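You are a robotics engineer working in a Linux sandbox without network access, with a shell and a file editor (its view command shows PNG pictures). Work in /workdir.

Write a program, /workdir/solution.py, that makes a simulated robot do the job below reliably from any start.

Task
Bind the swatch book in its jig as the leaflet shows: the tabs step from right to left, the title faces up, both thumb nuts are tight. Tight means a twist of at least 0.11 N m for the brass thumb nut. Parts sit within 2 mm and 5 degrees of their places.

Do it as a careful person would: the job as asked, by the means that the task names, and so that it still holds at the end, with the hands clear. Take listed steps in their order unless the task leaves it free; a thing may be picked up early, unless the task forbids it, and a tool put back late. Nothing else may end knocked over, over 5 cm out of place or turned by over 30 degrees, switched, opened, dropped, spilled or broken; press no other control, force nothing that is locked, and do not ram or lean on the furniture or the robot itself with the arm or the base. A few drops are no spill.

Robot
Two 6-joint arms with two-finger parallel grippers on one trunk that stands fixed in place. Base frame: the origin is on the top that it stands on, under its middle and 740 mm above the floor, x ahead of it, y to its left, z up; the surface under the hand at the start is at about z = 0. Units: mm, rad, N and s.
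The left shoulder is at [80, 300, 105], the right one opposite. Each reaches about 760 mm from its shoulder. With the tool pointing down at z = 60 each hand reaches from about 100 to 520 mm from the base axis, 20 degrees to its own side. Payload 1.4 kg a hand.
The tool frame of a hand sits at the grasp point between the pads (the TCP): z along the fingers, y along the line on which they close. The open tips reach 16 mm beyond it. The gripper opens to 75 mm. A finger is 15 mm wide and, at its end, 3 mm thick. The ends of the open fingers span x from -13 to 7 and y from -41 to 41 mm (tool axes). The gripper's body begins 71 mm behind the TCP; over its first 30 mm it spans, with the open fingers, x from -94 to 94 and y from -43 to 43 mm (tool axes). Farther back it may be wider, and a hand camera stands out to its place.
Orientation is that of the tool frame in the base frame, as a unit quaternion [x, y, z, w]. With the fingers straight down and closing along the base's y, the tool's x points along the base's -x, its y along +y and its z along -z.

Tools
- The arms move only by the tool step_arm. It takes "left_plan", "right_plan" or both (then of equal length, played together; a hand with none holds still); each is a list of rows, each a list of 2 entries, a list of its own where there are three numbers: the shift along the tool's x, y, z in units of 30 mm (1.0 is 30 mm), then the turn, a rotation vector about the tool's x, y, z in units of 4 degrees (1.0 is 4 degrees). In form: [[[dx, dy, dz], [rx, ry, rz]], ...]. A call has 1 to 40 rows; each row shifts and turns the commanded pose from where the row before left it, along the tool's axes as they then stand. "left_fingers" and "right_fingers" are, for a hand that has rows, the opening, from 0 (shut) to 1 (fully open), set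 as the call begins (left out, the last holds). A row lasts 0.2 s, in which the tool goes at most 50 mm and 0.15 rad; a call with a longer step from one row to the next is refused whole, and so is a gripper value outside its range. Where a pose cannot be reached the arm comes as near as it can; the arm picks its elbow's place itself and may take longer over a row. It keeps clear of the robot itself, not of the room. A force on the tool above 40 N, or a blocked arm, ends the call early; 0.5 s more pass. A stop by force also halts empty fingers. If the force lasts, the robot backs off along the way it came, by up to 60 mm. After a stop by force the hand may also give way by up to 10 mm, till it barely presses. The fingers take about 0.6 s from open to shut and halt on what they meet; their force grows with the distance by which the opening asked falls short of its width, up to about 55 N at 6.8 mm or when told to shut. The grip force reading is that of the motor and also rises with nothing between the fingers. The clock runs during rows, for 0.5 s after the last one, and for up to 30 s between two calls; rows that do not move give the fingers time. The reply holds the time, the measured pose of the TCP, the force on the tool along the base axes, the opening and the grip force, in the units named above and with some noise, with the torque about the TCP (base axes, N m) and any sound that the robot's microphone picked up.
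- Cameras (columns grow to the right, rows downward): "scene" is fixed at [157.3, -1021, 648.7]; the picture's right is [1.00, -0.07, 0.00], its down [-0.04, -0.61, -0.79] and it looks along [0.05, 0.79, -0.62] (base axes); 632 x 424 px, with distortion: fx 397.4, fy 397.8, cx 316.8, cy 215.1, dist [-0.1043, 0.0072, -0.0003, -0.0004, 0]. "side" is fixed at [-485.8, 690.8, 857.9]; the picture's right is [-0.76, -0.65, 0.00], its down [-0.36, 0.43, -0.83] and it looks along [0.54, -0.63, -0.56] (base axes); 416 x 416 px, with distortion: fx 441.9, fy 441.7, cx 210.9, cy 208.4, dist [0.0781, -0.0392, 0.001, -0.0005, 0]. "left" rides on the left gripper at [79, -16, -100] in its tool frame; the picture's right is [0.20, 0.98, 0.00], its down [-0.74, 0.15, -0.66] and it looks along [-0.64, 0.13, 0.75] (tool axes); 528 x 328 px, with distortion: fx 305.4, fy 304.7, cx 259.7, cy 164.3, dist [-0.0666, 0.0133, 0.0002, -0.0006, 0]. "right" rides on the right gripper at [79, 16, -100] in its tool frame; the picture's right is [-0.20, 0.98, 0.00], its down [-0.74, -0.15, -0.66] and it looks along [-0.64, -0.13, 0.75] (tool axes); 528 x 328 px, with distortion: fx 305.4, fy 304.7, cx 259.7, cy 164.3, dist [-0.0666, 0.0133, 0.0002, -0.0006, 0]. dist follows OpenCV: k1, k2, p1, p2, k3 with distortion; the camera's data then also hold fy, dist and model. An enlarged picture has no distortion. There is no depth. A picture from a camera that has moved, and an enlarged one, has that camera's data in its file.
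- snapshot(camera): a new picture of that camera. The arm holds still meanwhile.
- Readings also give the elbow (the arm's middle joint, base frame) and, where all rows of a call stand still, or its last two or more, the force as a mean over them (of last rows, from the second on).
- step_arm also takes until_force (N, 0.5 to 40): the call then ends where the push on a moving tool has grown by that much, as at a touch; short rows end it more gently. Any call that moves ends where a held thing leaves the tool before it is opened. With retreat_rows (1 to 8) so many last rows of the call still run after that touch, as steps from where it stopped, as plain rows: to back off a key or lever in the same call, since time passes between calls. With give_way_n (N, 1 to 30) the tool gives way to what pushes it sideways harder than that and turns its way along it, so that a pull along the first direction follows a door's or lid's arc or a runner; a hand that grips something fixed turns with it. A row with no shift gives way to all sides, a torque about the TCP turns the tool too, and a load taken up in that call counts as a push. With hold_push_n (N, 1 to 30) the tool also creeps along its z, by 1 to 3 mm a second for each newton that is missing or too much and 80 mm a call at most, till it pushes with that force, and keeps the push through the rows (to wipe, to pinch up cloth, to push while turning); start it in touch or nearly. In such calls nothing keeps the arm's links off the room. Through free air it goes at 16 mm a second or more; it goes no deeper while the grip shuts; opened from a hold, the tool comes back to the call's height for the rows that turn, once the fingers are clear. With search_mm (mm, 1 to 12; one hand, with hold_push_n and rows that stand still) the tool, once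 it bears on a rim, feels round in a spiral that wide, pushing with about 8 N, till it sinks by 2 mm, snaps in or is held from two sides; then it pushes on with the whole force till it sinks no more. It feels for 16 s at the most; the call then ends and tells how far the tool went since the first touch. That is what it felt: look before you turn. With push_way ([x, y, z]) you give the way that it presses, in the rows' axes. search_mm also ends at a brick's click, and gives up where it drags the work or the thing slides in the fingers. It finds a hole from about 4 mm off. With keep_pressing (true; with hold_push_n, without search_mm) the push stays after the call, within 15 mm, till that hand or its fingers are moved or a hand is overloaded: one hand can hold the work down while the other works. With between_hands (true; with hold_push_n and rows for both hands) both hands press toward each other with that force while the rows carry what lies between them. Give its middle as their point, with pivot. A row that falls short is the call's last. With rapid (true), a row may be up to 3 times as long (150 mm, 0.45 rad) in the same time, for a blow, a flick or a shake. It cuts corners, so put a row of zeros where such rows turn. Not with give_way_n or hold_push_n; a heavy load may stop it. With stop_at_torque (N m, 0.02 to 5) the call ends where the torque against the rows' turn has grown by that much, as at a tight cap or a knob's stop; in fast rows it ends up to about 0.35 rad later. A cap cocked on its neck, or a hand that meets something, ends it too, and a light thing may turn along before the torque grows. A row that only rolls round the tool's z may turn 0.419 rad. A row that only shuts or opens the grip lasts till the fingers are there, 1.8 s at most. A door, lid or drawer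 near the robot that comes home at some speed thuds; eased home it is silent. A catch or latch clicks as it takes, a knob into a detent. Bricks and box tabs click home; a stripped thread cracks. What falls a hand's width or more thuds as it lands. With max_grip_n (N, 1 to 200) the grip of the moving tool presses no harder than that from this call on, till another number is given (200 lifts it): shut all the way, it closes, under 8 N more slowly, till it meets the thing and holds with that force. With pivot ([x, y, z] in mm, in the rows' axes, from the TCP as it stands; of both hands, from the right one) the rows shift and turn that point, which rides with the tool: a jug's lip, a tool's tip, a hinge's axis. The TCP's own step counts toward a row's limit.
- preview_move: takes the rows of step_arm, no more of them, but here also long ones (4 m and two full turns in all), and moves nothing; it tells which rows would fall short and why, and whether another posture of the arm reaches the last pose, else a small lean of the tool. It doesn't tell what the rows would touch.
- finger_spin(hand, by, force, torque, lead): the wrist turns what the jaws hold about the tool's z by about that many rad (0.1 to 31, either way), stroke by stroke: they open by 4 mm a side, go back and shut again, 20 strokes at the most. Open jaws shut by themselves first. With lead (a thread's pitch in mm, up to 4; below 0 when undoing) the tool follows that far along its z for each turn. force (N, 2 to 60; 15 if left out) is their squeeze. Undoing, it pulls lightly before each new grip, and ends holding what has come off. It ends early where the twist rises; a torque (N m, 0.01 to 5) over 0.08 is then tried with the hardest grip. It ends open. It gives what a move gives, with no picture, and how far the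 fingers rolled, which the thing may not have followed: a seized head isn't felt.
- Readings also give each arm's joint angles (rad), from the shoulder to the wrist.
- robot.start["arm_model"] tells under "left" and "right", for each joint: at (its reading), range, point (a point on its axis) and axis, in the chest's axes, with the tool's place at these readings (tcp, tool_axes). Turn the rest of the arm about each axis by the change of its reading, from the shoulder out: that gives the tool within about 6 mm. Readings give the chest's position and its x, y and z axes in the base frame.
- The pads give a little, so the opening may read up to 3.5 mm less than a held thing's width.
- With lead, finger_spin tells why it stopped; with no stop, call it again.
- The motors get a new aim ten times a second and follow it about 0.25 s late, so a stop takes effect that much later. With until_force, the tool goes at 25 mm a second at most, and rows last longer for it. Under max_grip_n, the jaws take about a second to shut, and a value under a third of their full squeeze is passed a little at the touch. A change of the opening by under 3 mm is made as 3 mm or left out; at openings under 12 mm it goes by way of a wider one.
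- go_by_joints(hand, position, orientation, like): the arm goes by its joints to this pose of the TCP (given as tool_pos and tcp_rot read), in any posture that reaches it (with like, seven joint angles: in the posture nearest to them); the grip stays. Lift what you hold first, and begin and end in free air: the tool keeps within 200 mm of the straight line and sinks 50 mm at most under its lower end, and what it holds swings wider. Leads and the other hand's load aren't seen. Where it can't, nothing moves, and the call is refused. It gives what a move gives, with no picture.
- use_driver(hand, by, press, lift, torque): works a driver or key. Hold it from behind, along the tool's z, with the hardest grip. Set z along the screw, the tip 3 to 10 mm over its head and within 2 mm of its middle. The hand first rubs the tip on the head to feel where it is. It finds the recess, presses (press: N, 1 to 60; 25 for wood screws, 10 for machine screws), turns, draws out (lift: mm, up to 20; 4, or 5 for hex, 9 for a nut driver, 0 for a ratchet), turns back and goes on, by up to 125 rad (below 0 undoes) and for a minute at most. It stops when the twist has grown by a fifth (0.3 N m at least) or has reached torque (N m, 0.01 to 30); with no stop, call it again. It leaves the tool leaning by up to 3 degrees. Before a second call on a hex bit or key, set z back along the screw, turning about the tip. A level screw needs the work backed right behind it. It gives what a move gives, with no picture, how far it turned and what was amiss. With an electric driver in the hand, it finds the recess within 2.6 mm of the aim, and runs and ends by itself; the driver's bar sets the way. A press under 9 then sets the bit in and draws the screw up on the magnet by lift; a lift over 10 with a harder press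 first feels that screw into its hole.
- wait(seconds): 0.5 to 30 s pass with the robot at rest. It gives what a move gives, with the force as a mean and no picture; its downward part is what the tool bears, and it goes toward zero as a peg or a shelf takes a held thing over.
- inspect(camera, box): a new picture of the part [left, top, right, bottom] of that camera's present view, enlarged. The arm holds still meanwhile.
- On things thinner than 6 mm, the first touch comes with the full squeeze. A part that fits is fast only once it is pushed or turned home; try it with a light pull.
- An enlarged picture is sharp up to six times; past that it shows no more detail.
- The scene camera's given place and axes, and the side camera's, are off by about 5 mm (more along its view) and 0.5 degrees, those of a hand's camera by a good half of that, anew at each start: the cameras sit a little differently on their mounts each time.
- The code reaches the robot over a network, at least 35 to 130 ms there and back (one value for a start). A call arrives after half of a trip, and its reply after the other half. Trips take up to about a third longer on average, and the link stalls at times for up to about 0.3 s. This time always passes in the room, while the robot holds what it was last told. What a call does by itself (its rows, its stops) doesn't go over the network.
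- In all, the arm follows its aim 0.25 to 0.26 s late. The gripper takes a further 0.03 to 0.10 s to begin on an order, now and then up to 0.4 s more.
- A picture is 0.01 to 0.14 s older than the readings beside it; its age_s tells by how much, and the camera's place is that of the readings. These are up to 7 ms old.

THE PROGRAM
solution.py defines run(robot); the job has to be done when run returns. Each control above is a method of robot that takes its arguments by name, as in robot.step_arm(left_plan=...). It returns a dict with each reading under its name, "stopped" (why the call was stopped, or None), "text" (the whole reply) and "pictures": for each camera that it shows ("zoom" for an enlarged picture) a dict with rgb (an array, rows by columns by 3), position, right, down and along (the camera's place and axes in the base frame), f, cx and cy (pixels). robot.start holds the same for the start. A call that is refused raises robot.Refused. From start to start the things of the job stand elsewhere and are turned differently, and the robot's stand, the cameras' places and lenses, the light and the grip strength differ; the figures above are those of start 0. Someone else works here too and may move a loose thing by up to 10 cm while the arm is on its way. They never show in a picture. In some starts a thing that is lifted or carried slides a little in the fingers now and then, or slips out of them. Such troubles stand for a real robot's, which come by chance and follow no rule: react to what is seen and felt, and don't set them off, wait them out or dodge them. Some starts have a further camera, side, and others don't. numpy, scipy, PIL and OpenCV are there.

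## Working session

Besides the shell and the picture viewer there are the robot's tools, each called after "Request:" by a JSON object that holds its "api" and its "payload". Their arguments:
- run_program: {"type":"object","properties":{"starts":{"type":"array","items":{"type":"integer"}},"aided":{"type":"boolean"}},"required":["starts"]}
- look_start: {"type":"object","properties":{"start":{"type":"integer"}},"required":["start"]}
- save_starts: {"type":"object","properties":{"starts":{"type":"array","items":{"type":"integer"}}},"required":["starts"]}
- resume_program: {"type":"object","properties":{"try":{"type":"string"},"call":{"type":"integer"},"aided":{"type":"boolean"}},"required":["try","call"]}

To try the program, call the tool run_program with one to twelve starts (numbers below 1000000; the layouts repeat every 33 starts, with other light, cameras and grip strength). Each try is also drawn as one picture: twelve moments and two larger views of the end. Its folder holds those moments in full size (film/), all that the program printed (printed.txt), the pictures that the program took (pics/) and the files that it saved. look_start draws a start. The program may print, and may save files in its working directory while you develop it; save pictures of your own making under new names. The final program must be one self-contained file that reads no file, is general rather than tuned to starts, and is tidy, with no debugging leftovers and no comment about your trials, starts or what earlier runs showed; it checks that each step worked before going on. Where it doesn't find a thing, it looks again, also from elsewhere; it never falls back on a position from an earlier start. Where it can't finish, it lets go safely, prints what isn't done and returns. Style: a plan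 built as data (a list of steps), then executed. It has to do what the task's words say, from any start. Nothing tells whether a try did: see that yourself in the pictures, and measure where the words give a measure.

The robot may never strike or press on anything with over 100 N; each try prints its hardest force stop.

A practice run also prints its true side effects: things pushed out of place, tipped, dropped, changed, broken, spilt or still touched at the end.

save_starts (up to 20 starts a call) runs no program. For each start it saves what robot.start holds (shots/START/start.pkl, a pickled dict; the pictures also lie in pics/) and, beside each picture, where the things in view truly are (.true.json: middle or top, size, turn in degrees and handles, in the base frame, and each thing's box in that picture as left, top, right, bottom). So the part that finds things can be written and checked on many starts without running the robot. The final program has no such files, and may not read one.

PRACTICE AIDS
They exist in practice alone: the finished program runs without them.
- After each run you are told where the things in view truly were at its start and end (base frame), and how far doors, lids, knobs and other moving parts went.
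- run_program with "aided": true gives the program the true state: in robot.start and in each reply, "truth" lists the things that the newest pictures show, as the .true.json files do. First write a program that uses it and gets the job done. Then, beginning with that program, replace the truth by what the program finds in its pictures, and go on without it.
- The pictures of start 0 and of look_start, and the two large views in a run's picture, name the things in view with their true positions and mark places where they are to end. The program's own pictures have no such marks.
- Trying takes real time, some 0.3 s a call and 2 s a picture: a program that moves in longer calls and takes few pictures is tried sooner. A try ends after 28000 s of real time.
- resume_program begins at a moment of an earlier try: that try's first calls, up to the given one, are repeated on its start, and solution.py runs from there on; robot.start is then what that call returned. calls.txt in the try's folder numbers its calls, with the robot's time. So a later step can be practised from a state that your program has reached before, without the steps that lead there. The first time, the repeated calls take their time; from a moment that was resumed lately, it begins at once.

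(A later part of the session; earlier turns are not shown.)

```bash
cd /workdir && cat src/p3*.py
```

```text
# ---------------------------------------------------------------- the arm

class Trouble(Exception):
    """A step did not work out."""


class Arm:
    """One arm with its camera.

    The joints stop short of their command by a lag that depends on the way they last turned, and read off their
    true angles. Both are learnt during the work: the lag from the readings, the offsets from the pictures.
    """

    def __init__(self, robot, side):
        self.robot, self.side = robot, side
        self.chain = Chain(robot.start, side)
        self.errors = np.zeros(9)
        self.sag = np.zeros(6)
        self.friction = np.array([0.009, 0.018, 0.017, 0.02, 0.015, 0.017])
        self.way = np.ones(6)
        self.command = None
        self.read(robot.start)
        self.first_view = View(robot.start['pictures'][side], self)
        self.mount = self.given_mount = inv(self.tool) @ camera_of(robot.start['pictures'][side])
        self.parked = False

    def read(self, reply):
        self.reply = reply
        self.gap = reply[self.side + '_finger_gap']
        self.q = np.array(reply[self.side + '_joint angles'])[Chain.JOINTS]
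        self.refine(pose(Rotation.from_quat(reply[self.side + '_tcp_rot']).as_matrix(), reply[self.side + '_tool_pos']), 0.0006)

    def refine(self, reading, doubt):
        """Correct the joint angles, which are good to so many rad, by a reading of the tool's pose."""
        place, jacobian = self.chain.motion(self.q)
        noise = np.repeat([0.1, 0.0007], 3)
        miss = np.r_[reading[:3, 3] - place[:3, 3], turn_vector(reading[:3, :3] @ place[:3, :3].T)] / noise
        jacobian = jacobian / noise[:, None]
        self.q = self.q + np.linalg.solve(jacobian.T @ jacobian + np.eye(6) / doubt ** 2, jacobian.T @ miss)

    def tool_at(self, q):
        return shift(*self.errors[6:]) @ self.chain.forward(q + self.errors[:6])

    @property
    def tool(self):
        return self.tool_at(self.q)

    def solve(self, targets):
        """The joint readings at which the tool truly has a pose."""
        return self.chain.inverse(shift(*-self.errors[6:]) @ targets) - self.errors[:6]

    def sensitivity(self, q, place):
        """How a fixed thing seems to shift and turn, in its own axes, with each of the arm's errors."""
        jacobian = self.chain.motion(q + self.errors[:6])[1]
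        jacobian[:3] += np.cross(jacobian[3:].T, place[:3, 3] - self.tool_at(q)[:3, 3]).T
        return -np.kron(np.eye(2), place[:3, :3].T) @ np.c_[jacobian, np.eye(6, 3)]

    def within_limits(self, q, margin=0.02):
        return np.clip(q, self.chain.limits[0] + margin, self.chain.limits[1] - margin)

    def synchronise(self):
        """Set the commanded pose to where the tool is, so that it is known again."""
        command = self.within_limits(self.q + self.sag)
        place = self.chain.forward(command)
        self.read(self.robot.go_by_joints(hand=self.side, position=place[:3, 3].tolist(),
                                          orientation=Rotation.from_matrix(place[:3, :3]).as_quat().tolist(),
                                          like=list(self.reply[self.side + '_joint angles'])))
        self.command = command

    def play(self, commands, speed=45.0, gap=None, **options):
        """Run the joint commands, at so many mm a row, and let the arm come to rest."""
        if self.command is None:
            self.synchronise()
        rows, command, last = [], self.command, self.chain.forward(self.command)
        for goal in map(self.within_limits, commands):
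            change = goal - command
            stride = np.abs(self.chain.motion(command + change / 2)[1] @ change)
            count = int(1.15 * max(np.linalg.norm(stride[:3]) / speed, np.linalg.norm(stride[3:]) / 0.13, np.abs(change).max() / 0.14)) + 1
            for k in range(count):
                place = self.chain.forward(command + change * (k + 1) / count)
                step = offset(inv(last) @ place)
                rows.append([(step[:3] / 30).tolist(), (step[3:] / (4 * DEG)).tolist()])
                last = place
            command = goal
        rows += [[[0, 0, 0], [0, 0, 0]]] * 4
        if gap is not None:
            options[self.side + '_fingers'] = min(1.0, gap / 75)
        self.command = None
        for k in range(0, len(rows), 40):
            self.read(self.robot.step_arm(**{self.side + '_plan': rows[k:k + 40]}, **options))
            extra = [l for l in self.reply['text'].split('\n') if not l.startswith(('time_s', 'left_', 'right_', 'chest', 'right joints allow', 'left joints allow'))]  # DEBUG
            if extra: dbg('TEXT', self.side, extra, self.q, command)  # DEBUG
            if self.reply['stopped']:
                raise Trouble(f"the {self.side} arm was stopped: {self.reply['stopped']}")
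            if 'out of reach' in self.reply['text']:
                raise Trouble(f'the {self.side} arm fell short')
        if np.abs(self.q - command).max() > 0.15:
            dbg('ASTRAY', self.side, self.q, command, len(rows))  # DEBUG
            raise Trouble(f'the {self.side} arm did not follow')
        self.command = command

    def go(self, path, free=True, **options):
        """Take the joints through these readings, allowing for their lag, which a move in free air corrects."""
        if np.isnan(path).any():
            raise Trouble(f'the {self.side} arm cannot reach that far')
        self.parked = False
        commands, last = [], self.q
        for q in path:
            change = q - last
            self.way = np.where(np.abs(change) > 0.002, np.sign(change), self.way)
            commands.append(q + self.sag + self.way * self.friction)
            last = q
        self.play(commands, **options)
        if free:
            miss = np.clip(last - self.q, -0.02, 0.02) * (np.abs(change) > 0.008) * (self.command == commands[-1])
            self.sag = self.sag + 0.5 * miss
            self.friction = self.friction + 0.15 * miss * self.way

    def overhead(self, target, height):
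        """Joint readings with the tool at least that high over a pose; it leans outward where it must."""
        q = self.solve(shift(z=max(0, height - target[2, 3])) @ target)
        if np.isnan(q).any():
            q = self.solve(target) - (0, (height - target[2, 3]) / 400, 0, 0, 0, 0)
        return self.within_limits(q, 0.06)

    def travel(self, target, height=90, **options):
        """Up, across and down to a pose."""
        self.go([self.overhead(self.tool, height), self.overhead(target, height), self.overhead(target, 0)], **options)

    def settle(self, target):
        """Come down to a pose from just above it, every joint turning the way it will turn further down."""
        goal = self.solve(target)
        above = self.solve(shift(z=6) @ target)
        way = np.where([0, 1, 1, 1, 0, 0], np.sign(goal - above), 1)
        self.go([above - way * (0.012, 0.006, 0.006, 0.012, 0.012, 0.012), goal], speed=6)

    def creep(self, target, speed=4):
        """A short move that carries on from the last one: each joint keeps the lag that it has."""
        change = self.solve(target) - self.q
        if np.isnan(change).any():
            raise Trouble(f'the {self.side} arm cannot reach that far')
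        if self.command is None:
            self.synchronise()
        way = np.where(np.abs(change) > 0.005, np.sign(change), self.way)
        step = np.where(way * change > 0, change, 0) + (way - self.way) * self.friction
        self.way = way
        self.play([self.command + step], speed)

    def sink(self, target, give=4.0):
        """Go down to a pose in short moves. Where something holds the tool back by so many mm, stop and tell so."""
        held_back = 0.0
        while (height := self.tool[2, 3] - target[2, 3]) > 0.5:
            aim = height - np.clip(0.6 * height, min(height, 2.5), 6)
            self.creep(shift(z=aim) @ target)
            held_back = max(0, held_back + self.tool[2, 3] - target[2, 3] - aim)
            dbg('     sink', aim, self.tool[:3, 3] - target[:3, 3], held_back, self.reply[self.side + '_ft_force'])  # DEBUG
            if held_back > give + (0 if self.reply[self.side + '_ft_force'][2] > 5.5 else 5):
                return False
        return True

    def grip(self, gap, force=200):
        self.play([], gap=gap, max_grip_n=force)

    def masked(self, picture):
        was = self.tool  # DEBUG
        self.refine(camera_of(picture) @ inv(self.given_mount), 0.003)
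        if np.linalg.norm(self.tool[:3, 3] - was[:3, 3]) > 0.4: dbg('       crept', self.tool[:3, 3] - was[:3, 3])  # DEBUG
        view = View(picture, self)
        view.hide([carry(inv(self.mount), solid) for solid in finger_solids(self.gap)])
        return view

    def look(self):
        return self.masked(self.robot.snapshot(camera=self.side)['pictures'][self.side])

    def zoom(self, point, width):
        """An enlarged picture of so many mm around a point of the room."""
        lens, point = self.first_view, carry(inv(self.tool @ self.mount), point)
        size = lens.size * np.clip(lens.focal[0] * width / point[2] / lens.size[0], 1 / 6, 1)
        corner = np.clip(lens.project(point) - size / 2, 0, lens.size - size)
        box = [int(side) for side in np.r_[corner, corner + size]]
        return self.masked(self.robot.inspect(camera=self.side, box=box)['pictures']['zoom'])

    def find_mount(self, view):
        """Find where the camera truly sits from the fingertips in a view."""
        doubt = variances(4, 4, 4, 0.005, 0.005, 0.005)
        fit = max((fit_outline(view, inv(self.mount) @ shift(x, y, z), finger_outline(self.gap), (3, 1.5, 0.7, 0.5), doubt)
                   for x in (-6, 0, 6) for y in (-4, 0, 4) for z in (-4, 4)), key=lambda fit: fit.count)
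        if fit.share > 0.85:
            self.mount = inv(fit.place)
        return fit.share > 0.85
```

```bash
cd /workdir && cat src/p4*.py
```

```text
# ---------------------------------------------------------------- the things and the map

class Thing:
    """A part or the jig. Its place is None till it has been found."""

    def __init__(self, name, kind, size, outline, tab=None):
        self.name, self.kind, self.size, self.outline, self.tab = name, kind, size, outline, tab
        self.place = None
        self.loose = kind not in ('jig', 'post')
        self.round = kind in ('washer', 'nut')
        self.support = SLAT_TOP if kind in ('board', 'washer') else 0.0

    def covers(self, points, margin=0):
        """Which points of the room lie over it, or within a margin of it."""
        return (np.abs(carry(inv(self.place), points)[..., :2]) < self.size[:2] / 2 + margin).all(-1)

    def solids(self):
        """Convex pieces that cover it."""
        if self.kind != 'board':
            return [np.vstack([arc((0, 0, z), self.size[0] / 2, 16)[:, :3] for z in (0, self.size[2])])]
        body = box_corners(BOARD * (-0.5, -0.5, 0), BOARD * (0.5, 0.5, 1))
        return [body] if self.tab is None else [body, box_corners(*tab_box(self.tab))]


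class Map:
    """A Kalman filter over the arms' errors and the places of all things."""

    def __init__(self, arms, things):
        self.slots, end = {}, 0
        for member, size in [(arm, 9) for arm in arms] + [(thing, 6) for thing in things]:
            self.slots[member], end = slice(end, end + size), end + size
        self.spread = np.zeros((end, end))
        self.last_seen_from = {arm: arm.q for arm in arms}
        for arm in arms:
            self.loosen(arm, [0.03] * 6 + [8, 8, 4])

    def loosen(self, member, sigmas):
        self.spread[self.slots[member], self.slots[member]] += variances(*sigmas)

    def put(self, thing, place, sigmas):
        """Take a thing to be at a new place, give or take so much along and about its axes."""
        thing.place = place
        self.spread[self.slots[thing]] = self.spread[:, self.slots[thing]] = 0
        self.loosen(thing, sigmas)

    def effect(self, view, place, thing=None):
        effect = np.zeros((6, len(self.spread)))
        effect[:, self.slots[view.arm]] = view.arm.sensitivity(view.q, place)
        if thing:
            effect[:, self.slots[thing]] = np.eye(6)
        return effect

    def doubt(self, view, place, thing=None):
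        """The covariance of a pose as that view's camera sees it."""
        moved = min(1.0, np.abs(view.q - self.last_seen_from[view.arm]).max())
        self.last_seen_from[view.arm] = view.q
        self.loosen(view.arm, np.sqrt(moved) * np.repeat([0.004, 0.7], (6, 3)))
        effect = self.effect(view, place, thing)
        play = effect[:, self.slots[view.arm]] * np.repeat([0.0007, 0.1], (6, 3))
        return effect @ self.spread @ effect.T + play @ play.T

    def measure(self, view, thing, reaches, starts=(np.eye(4),), outline=None):
        """The best fit of a thing in a view, from several starts around its expected pose."""
        expected, doubt = inv(view.camera) @ thing.place, self.doubt(view, thing.place, thing)
        return max((fit_outline(view, expected, outline or thing.outline, reaches, doubt, expected @ start) for start in starts),
                   key=lambda fit: fit.count - 0.1 * surprise(fit))

    def correct(self, effect, doubt, change, spread=0.0):
        gain = self.spread @ effect.T @ np.linalg.inv(doubt)
        self.spread -= gain @ (doubt - spread) @ gain.T
        self.spread = (self.spread + self.spread.T) / 2
        change = gain @ change
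        for member, slot in self.slots.items():
            if isinstance(member, Arm):
                member.errors = member.errors + change[slot]
            elif member.place is not None:
                member.place = member.place @ nudge(change[slot])

    def learn(self, view, thing, fit):
        self.correct(self.effect(view, thing.place, thing), fit.prior, fit.change, fit.spread)
        if thing.loose:
            self.level(thing)

    def level(self, thing):
        """Take a thing to lie flat on the slats or on the table, if it seems to; its usual support is the likelier."""
        effect = np.eye(len(self.spread))[self.slots[thing]][2:5]
        doubt = effect @ self.spread @ effect.T + variances(0.2, 0.002, 0.002)
        misses = [offset(inv(thing.place) @ levelled(thing.place, z))[2:5] for z in (thing.support, SLAT_TOP - thing.support)]
        odds = [miss @ np.linalg.solve(doubt + variances(1.0, 0.02, 0.02), miss) for miss in misses] + np.array([0, 10])
        if odds.min() < 22:
            self.correct(effect, doubt, misses[odds.argmin()])


def surprise(fit):
    return fit.change @ np.linalg.solve(fit.prior, fit.change)


# ---------------------------------------------------------------- finding things

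TABLE = np.stack(np.meshgrid(np.arange(-40, 760, 2.0), np.arange(-860, 660, 2.0), [0.0], indexing='ij'), -1)[:, :, 0]
ANYWHERE = (40, 40, 8, 0.08, 0.08, 0.2)


def plain_patches(view, tolerance):
    """The borders, as points of the room, and the masks of the patches of even colour in a view."""
    smooth = cv2.GaussianBlur(np.log(view.image + 25), (0, 0), 1.0)
    slope = np.sqrt((cv2.Sobel(smooth, -1, 1, 0) ** 2 + cv2.Sobel(smooth, -1, 0, 1) ** 2).mean(2)) / 8
    even = (slope < tolerance + 1.5 * np.median(slope)) & (view.hidden == 0)
    count, labels, stats, _ = cv2.connectedComponentsWithStats(even.astype(np.uint8), connectivity=4)
    for label in 1 + np.flatnonzero(stats[1:, cv2.CC_STAT_AREA] > 300):
        mask = (labels == label).astype(np.uint8)
        border = max(cv2.findContours(mask, cv2.RETR_EXTERNAL, cv2.CHAIN_APPROX_SIMPLE)[0], key=len)
        yield view.ground(border, SLAT_TOP)[:, :2].astype(np.float32), mask


def oblong_guesses(view, width):
    """For each patch that may be the top of a board of that width, the poses that the board could have."""
    for tolerance in (0.01, 0.035):
        for border, _ in plain_patches(view, tolerance):
            centre, (long, short), angle = cv2.minAreaRect(border)
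            if long < short:
                long, short, angle = short, long, angle + 90
            if 95 < long < 175 and width - 24 < short < width + 22:
                spare = BOARD[0] - long - 6
                yield [shift(*centre, 0, angle * DEG + flip) @ shift(along, short / 2 + 3 - width / 2)
                       for flip in (0, np.pi) for along in ((0,) if spare < 8 else (-spare / 2, spare / 2))]


def recognise(view, place, boards):
    """Which board has that pose in the camera's frame: the one whose tab, or title, shows there."""
    def tone(xs, ys):
        pixels = view.project(carry(place, [(x, y, BOARD[2]) for x in xs for y in ys]))
        shown = view.shows(pixels)
        return np.median(np.log(view.sample(pixels[shown])[0] + 25), 0) if shown.mean() > 0.5 else np.full(3, np.nan)

    body = tone((-65, -55, -25, -10, 10, 25, 55, 65), [9])
    if np.linalg.norm(tone(range(-50, 51, 10), (-19, -12, -6)) - body) > 0.5:
        return next(board for board in boards if board.tab is None)
    matches = [board for board in boards if board.tab is not None
               and np.linalg.norm(tone(board.tab + np.array((-3.5, 0, 3.5)), (-25, -28, -30)) - body) < 0.2]
    return matches[0] if len(matches) == 1 else None


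def round_guesses(view, kind):
    """Places for a washer, which is bluer than all around it, or for a nut, which is yellower."""
    z, sign, least = (SLAT_TOP, 1, 0.05) if kind == 'washer' else (0, -1, 0.18)
    pixels = view.pixels(TABLE + (0, 0, z + 5))
    colour = np.log(view.sample(pixels) + 25)
    hue = sign * cv2.GaussianBlur(colour[..., 2] - colour[..., 0], (0, 0), 0.8)
    hue[~view.shows(pixels)] = np.nan
    ways = [np.array([np.cos(angle), np.sin(angle)]) for angle in np.arange(12) * np.pi / 6]
    steps = np.stack([np.roll(hue, np.round(3.3 * way).astype(int), (0, 1)) - np.roll(hue, np.round(8 * way).astype(int), (0, 1))
                      for way in ways])
    score = cv2.GaussianBlur(np.sort(np.nan_to_num(steps), 0)[2], (0, 0), 0.7)
    peaks = np.argwhere((score > least) & (score == cv2.dilate(score, np.ones((11, 11)))))
    return [shift(*TABLE[i, j, :2], z) for i, j in peaks]


def bare_table(view):
    """Where a view shows the bare table."""
    mask = np.zeros_like(view.hidden)
    for border, patch in plain_patches(view, 0.025):
        if cv2.contourArea(border) > 25000:
            mask |= patch
    pixels = view.pixels(TABLE)
    return view.shows(pixels) & (view.sample(pixels, mask) > 0)
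```

```bash
cd /workdir && cat src/p5*.py src/p6.py
```

```text
# ---------------------------------------------------------------- the survey

def surveying(bearing, hand):
    """A posture in which the camera looks straight down from high up, clear of the fingers to one side."""
    return np.array([bearing, -0.1, 1.62, 1.45, 1.57 + 0.7 * hand, -1.57 * hand])


LOOKOUTS = {'right': [surveying(bearing, 1) for bearing in (-1.0, -0.6, -0.2, 0.2, 0.6, 1.0, 1.4)]
            + [surveying(bearing, -1) for bearing in (0.5, 0.15)],
            'left': [surveying(bearing, 1) for bearing in (-0.2, 0.2, 0.6, 1.0, 1.4)]
            + [surveying(bearing, -1) for bearing in (0.5, 0.15)]}
OTHER_LOOKOUTS = np.array([(0, 0, 0, 0, 0, 0), (-0.2, 0.15, -0.25, 0, 0, 0), (-0.1, -0.15, 0.1, 0, 0, 0)])
TUCKED = np.array([0.0, 1.55, 1.45, 1.57, 0.0])
PARKED = np.array([-0.7, -0.3, 1.9, 1.45, 1.57, 0.0])


def around(step, count=1):
    grid = step * np.arange(-count, count + 1)
    return [shift(x, y) for x in grid for y in grid]


class Workplace:
    """The arms, the things, and what is known of their places."""

    def __init__(self, robot, parts):
        self.robot, self.parts = robot, parts
        self.arms = [Arm(robot, side) for side in ('right', 'left')]
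        self.jig = Thing('jig', 'jig', np.array([230.0, 90.0, 8.0]), jig_outline([]))
        self.post = Thing('post', 'post', np.array([5.0, 5.0, POSTS[0, 2]]), post_outline)
        self.things = [self.jig] + parts
        self.map = Map(self.arms, self.things + [self.post])
        self.bare = np.zeros(TABLE.shape[:2], bool)
        self.extent = [arm.chain.foot for arm in self.arms]
        self.surveys = 0

    def raise_arm(self, arm, posture, **options):
        """Take an arm up from the table to a posture."""
        path = [posture]
        if arm.tool[2, 3] < 170:
            path = [arm.overhead(arm.tool, 110), np.r_[arm.q[0], TUCKED], posture]
        arm.go(path, **options)

    def park(self, arm):
        if not arm.parked:
            self.raise_arm(arm, PARKED)
            arm.parked = True

    def engage(self, arm):
        """Clear the way for one arm."""
        for other in self.arms:
            if other is not arm:
                self.park(other)

    def look_from(self, arm, posture):
        self.engage(arm)
        self.raise_arm(arm, posture, gap=0)

    def survey(self):
        """Look over the table from above, each time from other places, and put all loose things on the map."""
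        change = OTHER_LOOKOUTS[self.surveys % len(OTHER_LOOKOUTS)]
        self.surveys += 1
        for part in self.parts:
            if part.loose:
                part.place = None
        views = []
        for arm in self.arms:
            for posture in LOOKOUTS[arm.side]:
                self.look_from(arm, posture + change)
                views.append(arm.look())
                self.sight_oblongs(views[-1])
        for view in views:
            if any(thing.place is None and not thing.round for thing in self.things):
                self.sight_oblongs(view)
        self.bare = np.any([bare_table(view) for view in views], 0)
        self.views = views  # DEBUG
        for kind in ('nut', 'washer'):
            self.sight_rounds(views, [part for part in self.parts if part.kind == kind])
        for thing in self.things:
            if thing.place is not None:
                self.extent += list(carry(thing.place, box_corners(-thing.size / 2, thing.size / 2))[:, :2])

    def free_spots(self, part):
        """Poses on the bare table, amid the work, in which a part and the fingers have room; and a cost for each."""
        bare = self.bare.copy()
        for other in self.things:
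            if other.place is not None and other is not part:
                bare &= ~other.covers(TABLE, 6)
        clearance = 2 * cv2.distanceTransform(np.pad(bare, 1).astype(np.uint8), cv2.DIST_L2, 5)[1:-1, 1:-1]
        hull = cv2.convexHull(np.array(self.extent, np.float32))
        spots = np.array([shift(x, y, 0, yaw) for x, y, _ in TABLE[::7, ::7][clearance[::7, ::7] > 44]
                          if cv2.pointPolygonTest(hull, (x, y), True) > 45
                          for yaw in ([0] if part.round else np.arange(0, 360, 15) * DEG)]).reshape(-1, 4, 4)
        room = np.full(len(spots), 70.0)
        for along in [0] if part.round else (-48, -24, 0, 24, 48):
            cells = np.round(((spots @ (along, 0, 0, 1))[:, :2] - TABLE[0, 0, :2]) / 2).astype(int)
            room = np.minimum(room, clearance[tuple(np.clip(cells, 0, np.array(bare.shape) - 1).T)])
        return spots[room > 44], (70 - room[room > 44]) / 8

    def guess(self, view, place, outline, reaches, start=None):
        """Fit an outline about a place where nothing is on the map yet."""
        return fit_outline(view, inv(view.camera) @ place, outline, reaches,
                           self.map.doubt(view, place) + variances(*ANYWHERE), start)

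    def sight(self, view, thing, seen):
        """Correct the map by a thing's pose in the camera's frame, or put the thing there."""
        place = view.camera @ seen
        fit = None if thing.place is None else self.map.measure(view, thing, (2, 1), [inv(thing.place) @ place])
        if fit is None or fit.share < 0.7 or surprise(fit) > 40:
            place = levelled(place, thing.support)
            check = self.guess(view, place, thing.outline, (2, 1), seen)
            if check.share < 0.75 or not (thing.loose or thing.place is None):
                return False
            self.map.put(thing, place, ANYWHERE if thing.loose else (40, 40, 0.1, 0.001, 0.001, 0.2))
            fit = self.map.measure(view, thing, (2, 1), [inv(place) @ view.camera @ check.place])
        self.map.learn(view, thing, fit)
        return True

    def sight_oblongs(self, view):
        """Find the jig and the loose boards that a view shows, and tell which."""
        boards = [part for part in self.parts if part.kind == 'board']
        seen = []
        for width, height, outline, least in ((56, 0, self.jig.outline, 150), (BOARD[1], SLAT_TOP, plain_outline, 80)):
            for places in oblong_guesses(view, width):
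                if any(thing.covers(places[0][:3, 3]) for thing in seen):
                    continue
                fit = max((self.guess(view, shift(z=height) @ place, outline, (8, 4, 2, 1)) for place in places),
                          key=lambda fit: fit.count)
                if fit.share > 0.78 and fit.count > least:
                    thing = recognise(view, fit.place, boards) if outline is plain_outline else self.jig
                    if thing and (thing.loose or thing is self.jig) and self.sight(view, thing, fit.place):
                        seen.append(thing)
        return seen

    def sight_rounds(self, views, parts):
        """Find those of the washers, or of the nuts, that have no place; an enlarged picture confirms each."""
        def is_known(view, place):
            point = view.pixels(place[:3, 3])
            return any(np.linalg.norm(view.pixels(part.place[:3, 3]) - point) < 16 * view.focal[0] / view.camera[2, 3]
                       for part in parts if part.place is not None)

        if all(part.place is not None for part in parts):
            return
        outline = parts[0].outline
        fits = [(view, self.guess(view, place, outline, (3, 1.5))) for view in views for place in round_guesses(view, parts[0].kind)]
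        for view, fit in sorted(fits, key=lambda pair: -pair[1].share * pair[1].count):
            wanted = next((part for part in parts if part.place is None), None)
            place = levelled(view.camera @ fit.place)
            if wanted and fit.share > 0.78 and not is_known(view, place):
                if np.abs(view.arm.q - view.q).max() > 0.01 or view.arm.parked:
                    self.look_from(view.arm, view.q)
                close = view.arm.zoom(place[:3, 3], 80)
                fit = max((self.guess(close, place @ start, outline, (3, 1.5, 1)) for start in around(4)), key=lambda fit: fit.count)
                dbg('round', wanted.name, place[:3, 3], fit.share, fit.count, (close.camera @ fit.place)[:3, 3])  # DEBUG
                if fit.share > 0.75 and -25 < (close.camera @ fit.place)[2, 3] < 30:
                    self.sight(close, wanted, fit.place)

    def track(self, view, thing, step, least, count=1):
        """Look for a thing within some steps of where the map has it, and correct the map if it is there."""
        fit = self.map.measure(view, thing, (step, max(step / 2, 1), 0.8), around(step, count))
        good = fit.share > least and fit.count > 20 and surprise(fit) < 40
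        dbg('  track', thing.name, fit.change * D6, '%.2f' % fit.share, fit.count, 's%.0f' % surprise(fit), 'sd', np.sqrt(np.diag(fit.prior))[:3], np.sqrt(np.diag(fit.spread))[:3], good)  # DEBUG
        pic(thing.name, view, [(fit.place, thing.outline, G_ if good else R_)])  # DEBUG
        if good:
            self.map.learn(view, thing, fit)
        return good


# ---------------------------------------------------------------- choosing arm, grip and way

Route = namedtuple('Route', 'arm grip spot')
FINGERS_DOWN = pose(np.diag([1.0, -1.0, -1.0]), (0, 0, FINGER_END))
RELAY_COST = 12.0


def grips_of(part):
    """Ways to hold a part with the fingertips level with its underside: the tool's pose in its frame, and a cost."""
    sites = [(0, 0, 0)]
    if part.kind == 'board':
        sites = [(x, yaw, abs(x * np.cos(yaw) - 14) / 30) for x in (-25, -13, 13, 25) for yaw in (0, np.pi)
                 if part.tab is None or abs(x - part.tab) > 22]
    return [(shift(x, 0, 6.5 * np.sin(tilt), yaw) @ pose(turn([0, tilt, 0]), (0, 0, 0)) @ FINGERS_DOWN, cost + 8 * tilt + 12 * tilt ** 2)
            for x, yaw, cost in sites for tilt in np.array([0, 8, 16, 24]) * DEG]


def stance(arm, part, places):
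    """A part's poses as an arm is to take them: a round part counts as facing the arm's foot."""
    if not part.round:
        return places
    places = np.array(places)
    x = unit(np.concatenate([arm.chain.foot - places[..., :2, 3], 0 * places[..., :1, 3]], -1))
    places[..., :3, :3] = np.stack([x, np.cross((0, 0, 1), x), x * 0 + (0, 0, 1)], -1)
    return places


def effort(arm, tools):
    """How awkward poses of the tool, and those a little higher, are for an arm; infinite if it cannot take them."""
    room = (np.linalg.norm(tools[..., :2, 3] - arm.chain.foot, axis=-1) - 120) / 200
    for rise in (0, 25):
        q = arm.solve(shift(z=rise) @ tools)
        room = np.minimum(room, np.minimum(arm.chain.slack(q), np.nan_to_num(q[..., 2] - 0.42)))
    return np.where(room > 0.06, 0.25 / np.maximum(room, 0.06), np.inf)


def plan_route(arms, part, goals, spots, spot_costs):
    """The arm and grip to pick a part with, and the spot to set it down at if that grip cannot take it to the goals."""
    holds = [(arm, grip, cost) for arm in arms for grip, cost in grips_of(part)]

    def costs(places):
        return np.array([cost + effort(arm, stance(arm, part, places) @ grip) for arm, grip, cost in holds])

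    upright = np.array([part.kind != 'nut' or grip[2, 2] < -0.999 for _, grip, _ in holds])
    direct = np.where(upright, costs(np.array(goals)).max(1), np.inf)
    at_spots, remaining = costs(spots), direct
    for _ in range(2):
        by_spots = at_spots + spot_costs + RELAY_COST + (at_spots + remaining[:, None]).min(0)
        remaining = np.minimum(direct, by_spots.min(1, initial=np.inf))
    total = costs(part.place[None])[:, 0] + remaining
    best = total.argmin()
    if np.isinf(total[best]):
        raise Trouble(f'no arm can bring the {part.name} to the jig')
    return Route(*holds[best][:2], None if direct[best] <= remaining[best] else spots[by_spots[best].argmin()])
```

```bash
cd /workdir && cat src/p7.py src/p8.py src/dbg.py src/e17.py
```

```text
# ---------------------------------------------------------------- handling the parts

POST_TOP = POSTS[0, 2]


class Binder(Workplace):
    """Brings the parts to the jig. While a part is in the hand, grip is the tool's pose in the part's frame."""

    def __init__(self, robot, parts):
        super().__init__(robot, parts)
        self.arm = self.part = self.grip = None
        self.stack = []

    def look_at(self, part, place):
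        return self.arm.zoom(place[:3, 3], 62) if part.round else self.arm.look()

    def pick(self, part, route):
        arm = self.arm = route.arm
        self.engage(arm)

        def over(height):
            return shift(z=height) @ stance(arm, part, part.place) @ route.grip

        self.map.loosen(part, (1, 1, 0.1, 0.001, 0.001, 0.01))
        arm.travel(over(45), gap=part.size[1] + 18)
        view = arm.zoom(part.place[:3, 3], 90) if part.round else arm.look()
        if not self.track(view, part, 5, 0.75):
            part.place = None
            if part.round:
                self.sight_rounds([arm.look()], [other for other in self.parts if other.kind == part.kind])
            else:
                self.sight_oblongs(view)
            raise Trouble(f'the {part.name} is not where it was')
        for _ in range(3):
            arm.settle(over(10))
            if not self.track(self.look_at(part, part.place), part, 2, 0.7):
                raise Trouble(f'the {part.name} is not clear to see')
            if apart(arm.tool, over(10)) < 1.5:
                break
        on_table = part.place[2, 3] < 3
        depth = -3.5 if part.kind == 'nut' else 1.5 if on_table else 1.0 if part.kind == 'board' else -0.7
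        arm.sink(over(-depth), give=3)
        dbg('  down', (inv(over(0)) @ arm.tool)[:3, 3], arm.reply[arm.side + '_ft_force'], part.place[:3, 3])  # DEBUG
        grip = inv(stance(arm, part, part.place)) @ arm.tool
        grip = pose(route.grip[:3, :3], grip[:3, 3] * (1, 0, 1))
        arm.grip(0)
        dbg('  gap', arm.gap)  # DEBUG
        if abs(arm.gap - part.size[1] + 1.3) > 2.2:
            arm.grip(part.size[1] + 18)
            raise Trouble(f'the fingers missed the {part.name}')
        self.part, self.grip = part, grip
        arm.go([arm.overhead(arm.tool, arm.tool[2, 3] + 25)], speed=12)

    @property
    def held(self):
        """The pose in the room of the part in the hand."""
        return self.arm.tool @ inv(self.grip)

    def check_hold(self):
        """See how the part sits in the fingers. Gives the view, with the part masked."""
        arm, part = self.arm, self.part
        if arm.gap < part.size[1] - 5:
            raise Trouble(f'the {part.name} has left the fingers')
        view = self.look_at(part, self.held)
        expected, doubt = inv(self.grip @ arm.mount), variances(2, 0.5, 1.5, 0.02, 0.06, 0.02)
        fit = fit_outline(view, expected, part.outline, (1.5, 0.7, 0.5), doubt)
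        if fit.share < 0.8:
            starts = [expected @ nudge([x, 0, z, 0, tilt, 0]) for x in (-6, -3, 0, 3, 6) for z in (-2, 0, 2) for tilt in (-0.15, 0, 0.15)]
            fit = max((fit_outline(view, expected, part.outline, (3, 1.5, 0.7), 4 * doubt, start) for start in starts),
                      key=lambda fit: fit.count - 0.1 * surprise(fit))
        dbg('  hold', fit.change * D6, '%.2f' % fit.share, fit.count, arm.gap)  # DEBUG
        pic('hold', view, [(fit.place, part.outline, G_)])  # DEBUG
        if fit.share < 0.65:
            raise Trouble(f'the {part.name} does not show in the fingers')
        self.grip = inv(arm.mount @ fit.place)
        return self.without_part(view)

    def without_part(self, view):
        view.hide([carry(inv(self.grip @ self.arm.mount), solid) for solid in self.part.solids()], 0.8)
        return view

    def let_go(self):
        """Open the fingers and lift them off the part, which stays where it is."""
        arm, part = self.arm, self.part
        self.map.put(part, self.held, (3, 3, 3, 0.04, 0.04, 0.04))
        arm.grip(part.size[1] + 10)
        self.part = None
        arm.go([arm.overhead(arm.tool, arm.tool[2, 3] + 30)], speed=12)

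    def set_down(self, spot):
        arm, part = self.arm, self.part
        self.check_hold()
        target = stance(arm, part, spot) @ self.grip
        arm.travel(shift(z=18) @ target)
        arm.sink(shift(z=-12) @ target)
        dbg('  set', (inv(target) @ arm.tool)[:3, 3], arm.reply[arm.side + '_ft_force'])  # DEBUG
        self.let_go()
        self.map.put(part, levelled(part.place, 0), (4, 4, 0.3, 0.003, 0.003, 0.04))

    def in_room(self, seat):
        """Where a seat truly is; that of a round part goes by the post as last seen."""
        return self.post.place @ shift(z=seat[2, 3]) if self.part.round else self.jig.place @ seat

    def seat_pose(self, place, height):
        """The tool's pose that holds the part over a place, with its underside at that height."""
        return stance(self.arm, self.part, levelled(place, height)) @ self.grip

    def misalignment(self, seat):
        """How far the holes of the part in the hand are from the axes of their posts."""
        holes = np.zeros((1, 3)) if self.part.round else HOLES
        return (carry(self.held, holes) - carry(self.in_room(seat), holes))[:, :2]

    def see_book(self, step, least, count=1):
        """Take the hand's bearings from the jig or, with a round part, from the front cover."""
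        view = self.check_hold()
        if self.part.round:
            return self.track(self.without_part(self.arm.look()), self.stack[-1], step, least, count)
        return self.track(view, self.jig, step, least, count)

    def approach(self, seat):
        """Bring the part to where the camera sees the posts past it, and find them."""
        def lookout():
            place = self.jig.place @ seat
            return self.seat_pose(place, POST_TOP + 28) if self.part.round else self.seat_pose(place @ shift(y=-42), POST_TOP + 14)

        arm = self.arm
        arm.travel(lookout())
        if not self.see_book(4, 0.75, 2):
            self.map.loosen(arm, [0.008] * 6 + [3, 3, 3])
            if not self.see_book(4, 0.65, 4):
                raise Trouble('the book is not clear to see')
        if self.part.round:
            if apart(arm.tool, lookout()) > 3:
                arm.settle(lookout())
                self.see_book(2, 0.65)
            self.map.put(self.post, levelled(self.jig.place @ seat, 0), (3, 3, 0.3, 0.002, 0.002, 0.002))
            if not self.track(self.without_part(arm.zoom(carry(self.post.place, (0, 0, POST_TOP)), 62)), self.post, 2, 0.8):
                raise Trouble('the post is not clear to see')

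    def align(self, seat):
        """Hold the part just over the posts, in line with them."""
        arm = self.arm
        for count in range(12):
            arm.settle(self.seat_pose(self.in_room(seat), POST_TOP + 3))
            allowed = 0.6 + 0.04 * count
            dbg('  settle', self.misalignment(seat).ravel(), self.held[2, 3])  # DEBUG
            if np.linalg.norm(self.misalignment(seat), axis=1).max() < allowed + 0.2:
                self.see_book(2, 0.62)
                dbg('  seen', self.misalignment(seat).ravel(), self.held[2, 3])  # DEBUG
                if np.linalg.norm(self.misalignment(seat), axis=1).max() < allowed:
                    return

    def lower(self, height, give=4.0):
        """Lower the part straight till its underside is at that height; tell if it got there."""
        return self.arm.sink(shift(z=height - self.held[2, 3]) @ self.arm.tool, give)

    def thread(self, seat):
        """Bring a board or a washer down over the posts and leave it on the stack."""
        arm, part = self.arm, self.part
        for _ in range(5):
            self.approach(seat)
            self.align(seat)
            if self.lower(POST_TOP - 6):
                self.check_hold()
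                if self.held[2, 3] < POST_TOP - 3 and lean_of(self.held) < 3 * DEG:
                    break
            arm.go([arm.solve(shift(z=14) @ arm.tool)], speed=6, free=False)
        else:
            raise Trouble(f'the {part.name} does not go over the posts')
        tips = min(0, carry(self.grip, [(6, 0, FINGER_END), (-7, 0, FINGER_END)])[:, 2].min())
        height = seat[2, 3] - tips + 2
        self.lower(height, give=8)
        dbg('  rel', self.misalignment(seat).ravel(), self.held[2, 3] - height, arm.reply[arm.side + '_ft_force'])  # DEBUG
        if self.held[2, 3] > height + 4:
            raise Trouble(f'the {part.name} sticks on the posts')
        self.let_go()
        self.check_seated(part, seat)

    def check_seated(self, part, seat):
        part.loose = False
        self.map.put(part, self.jig.place @ seat, (1, 1, 1, 0.01, 0.01, 0.01))
        seen = self.track(self.look_at(part, part.place), part, 1.5, 0.6)
        dbg('  seated', seen, offset(inv(self.jig.place @ seat) @ part.place) * D6)  # DEBUG
        if part.kind == 'board':
            self.stack.append(part)
            self.jig.outline = jig_outline([board.tab for board in self.stack])

    def bring(self, step):
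        """Get a part into the hand that can take it to its seat, by way of the table where that is needed."""
        part = step.part
        for _ in range(4):
            if part.place is None or self.jig.place is None:
                self.survey()
                if part.place is None or self.jig.place is None:
                    raise Trouble(f'the {part.name if part.place is None else "jig"} is not to be seen')
            seat = self.jig.place @ step.seat
            route = plan_route(self.arms, part, [seat, levelled(seat, POST_TOP), levelled(seat @ shift(y=0 if part.round else -42), POST_TOP)], *self.free_spots(part))
            dbg('route', part.name, offset(part.place) * D6, route.arm.side, offset(route.grip @ inv(FINGERS_DOWN)) * D6, None if route.spot is None else offset(route.spot)[[0, 1, 5]] * D6[[0, 1, 5]], 't', route.arm.reply['time_s'])  # DEBUG
            self.pick(part, route)
            if route.spot is None:
                return
            self.set_down(route.spot)
        raise Trouble(f'the {part.name} cannot be brought to the jig')


# ---------------------------------------------------------------- the plan

Step = namedtuple('Step', 'part action seat')
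COLOURS = ['black', 'purple', 'blue', 'teal', 'green', 'yellow', 'orange', 'red', 'white']


def make_plan():
    """The leaflet's steps: each part, what is done with it, and its seat in the jig's frame."""
    tabs = [(4 - k) * TAB_PITCH for k in range(len(COLOURS))]
    boards = [Thing(f'{colour} board', 'board', BOARD, board_outline(tab), tab) for colour, tab in zip(COLOURS, tabs)]
    boards.append(Thing('front cover', 'board', BOARD, board_outline(None)))
    top = layer(len(boards))
    plan = [Step(board, Binder.thread, shift(0, 6, layer(k))) for k, board in enumerate(boards)]
    for kind, size, outline, action, z in (('washer', WASHER, washer_outline, Binder.thread, top),
                                           ('nut', NUT, nut_outline, Binder.screw, top + WASHER[2])):
        plan += [Step(Thing(f'{which} {kind}', kind, size, outline), action, shift(*post[:2], z))
                 for which, post in zip(('first', 'second'), POSTS)]
    return plan

import pickle, time
np.set_printoptions(precision=2,suppress=True,linewidth=200)
D6=np.array([1,1,1,1/DEG,1/DEG,1/DEG])
G_,R_=(0,255,0),(0,0,255)
LOG=open('log.txt','w'); NPIC=[0]
def dbg(*a):
    print(NPIC[0],*[round(float(x),2) if isinstance(x,(float,np.floating)) else x for x in a],file=LOG); LOG.flush()
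def pic(name,view,items,s=1.5):
    im=cv2.resize(view.image[...,::-1].astype(np.uint8),None,fx=s,fy=s,interpolation=cv2.INTER_CUBIC)
    for place,outline,c in items:
        uv=view.project(carry(place,outline(inv(place)[:3,3])[:,:3]))
        for u in uv[view.shows(uv)]: cv2.circle(im,tuple(np.round(((u+.5)*s-.5)*16).astype(int)),14,c,-1,cv2.LINE_AA,4)
    cv2.imwrite('d%03d_%s.jpg'%(NPIC[0],name.replace(' ','')),im); NPIC[0]+=1
class Counted:
    def __init__(s,robot,n=0): s._r=robot; s.n=n; s.start=robot.start; s.Refused=robot.Refused
    def __getattr__(s,k):
        f=getattr(s._r,k)
        def call(**a):
            s.n+=1; return f(**a)
        return call
AF='errors sag friction way command mount parked q gap reply'.split()
def checkpoint(W,tag):
    st=dict(arms=[{k:getattr(a,k) for k in AF} for a in W.arms],things=[(t.place,t.loose) for t in W.things],spread=W.map.spread,
            stack=len(W.stack),post=W.post.place,w={k:getattr(W,k) for k in 'bare extent surveys grip'.split()},arm=W.arms.index(W.arm) if W.arm else None,part=W.things.index(W.part) if W.part else None,n=W.robot.n,tag=tag)
    for a in st['arms']: a['reply']={k:v for k,v in a['reply'].items() if k!='pictures'}
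    pickle.dump(st,open('ck_%d.pkl'%W.robot.n,'wb')); dbg('CK',tag,'call',W.robot.n,'t',max(a.reply['time_s'] for a in W.arms))
def restore(robot,plan,folder,n):
    st=pickle.load(open('/workdir/runs/%s/ck_%d.pkl'%(folder,n),'rb'))
    robot=Counted(robot,n); robot.start=pickle.load(open('/workdir/runs/%s/start.pkl'%folder,'rb')); pickle.dump(robot.start,open('start.pkl','wb'))
    W=Binder(robot,[s.part for s in plan])
    for a,d in zip(W.arms,st['arms']): a.__dict__.update(d)
    for t,(p,l) in zip(W.things,st['things']): t.place,t.loose=p,l
    W.map.spread=st['spread']; W.__dict__.update(st['w']); W.map.last_seen_from={a:a.q for a in W.arms}
    W.arm=None if st['arm'] is None else W.arms[st['arm']]; W.part=None if st['part'] is None else W.things[st['part']]
    W.stack=W.parts[:st.get('stack',10)]; W.jig.outline=jig_outline([b.tab for b in W.stack]); W.post.place=st.get('post')
    if len(W.map.spread)<114: W.map.spread=np.pad(W.map.spread,(0,6))
    return W
Binder.screw=None
def run(robot):
    plan=make_plan(); W=restore(robot,plan,'024_start0',567); A=W.arm; s=plan[12]; robot=W.robot; nut=s.part
    A.friction=np.array([0.009, 0.018, 0.017, 0.02, 0.015, 0.017])
    def rep(tag): dbg(tag,A.reply['time_s'],(A.tool@inv(grip))[:3,3]-nut.place[:3,3],'q6 %.3f'%A.q[5],None if A.command is None else (A.command-A.q)*100,A.reply['right_ft_force'],A.reply['right_wrist_torque'],A.gap,A.reply['right_grasp_force'])
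    W.map.put(nut,levelled(W.post.place,W.held[2,3]),(.5,.5,1,.01,.01,.01)); nut.loose=False
    grip=W.grip
    def orbit(a,b,rise=0):
        c=stance(A,nut,levelled(nut.place))
        return A.solve(np.array([c@shift(z=rise,yaw=-t)@grip for t in np.linspace(a,b,int(abs(b-a)/.1)+2)[1:]]))
    A.go(orbit(0,1.7,-1.5),free=False); rep('first')
    W.see_book(2,.6); dbg(W.misalignment(s.seat),W.held[2,3])
    grip=shift(z=4.5)@FINGERS_DOWN; W.part=None
    for k in range(16):
        A.grip(44); rep(' open')
        a=-yaw_of(inv(stance(A,nut,levelled(nut.place)))@A.tool@inv(grip))
        A.go(np.vstack([orbit(a,-1.85,2),orbit(-1.85,-1.55)])); rep(' back')
        W.map.loosen(nut,(.3,.3,.5,.001,.001,.001))
        W.track(A.zoom(nut.place[:3,3],62),nut,2,.7); dbg('   nut z',nut.place[2,3])
        for j in range(3):
            e=(A.tool@inv(grip))[:3,3]-nut.place[:3,3]
            if np.linalg.norm(e)<1.5: break
            A.go(np.vstack([orbit(-1.55,-1.85),orbit(-1.85,-1.55)])); rep(' again')
        A.grip(0,20); rep(' shut')
        checkpoint(W,'stroke %d'%k)
        try: A.go(orbit(-1.55,1.75,-1.5),free=False,stop_at_torque=0.1); rep('stroke %d'%k)
        except Trouble as t:
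            rep(str(t)); break
    checkpoint(W,'stopped')
    A.grip(44); A.go([A.solve(shift(z=30)@A.tool)],speed=12)
```

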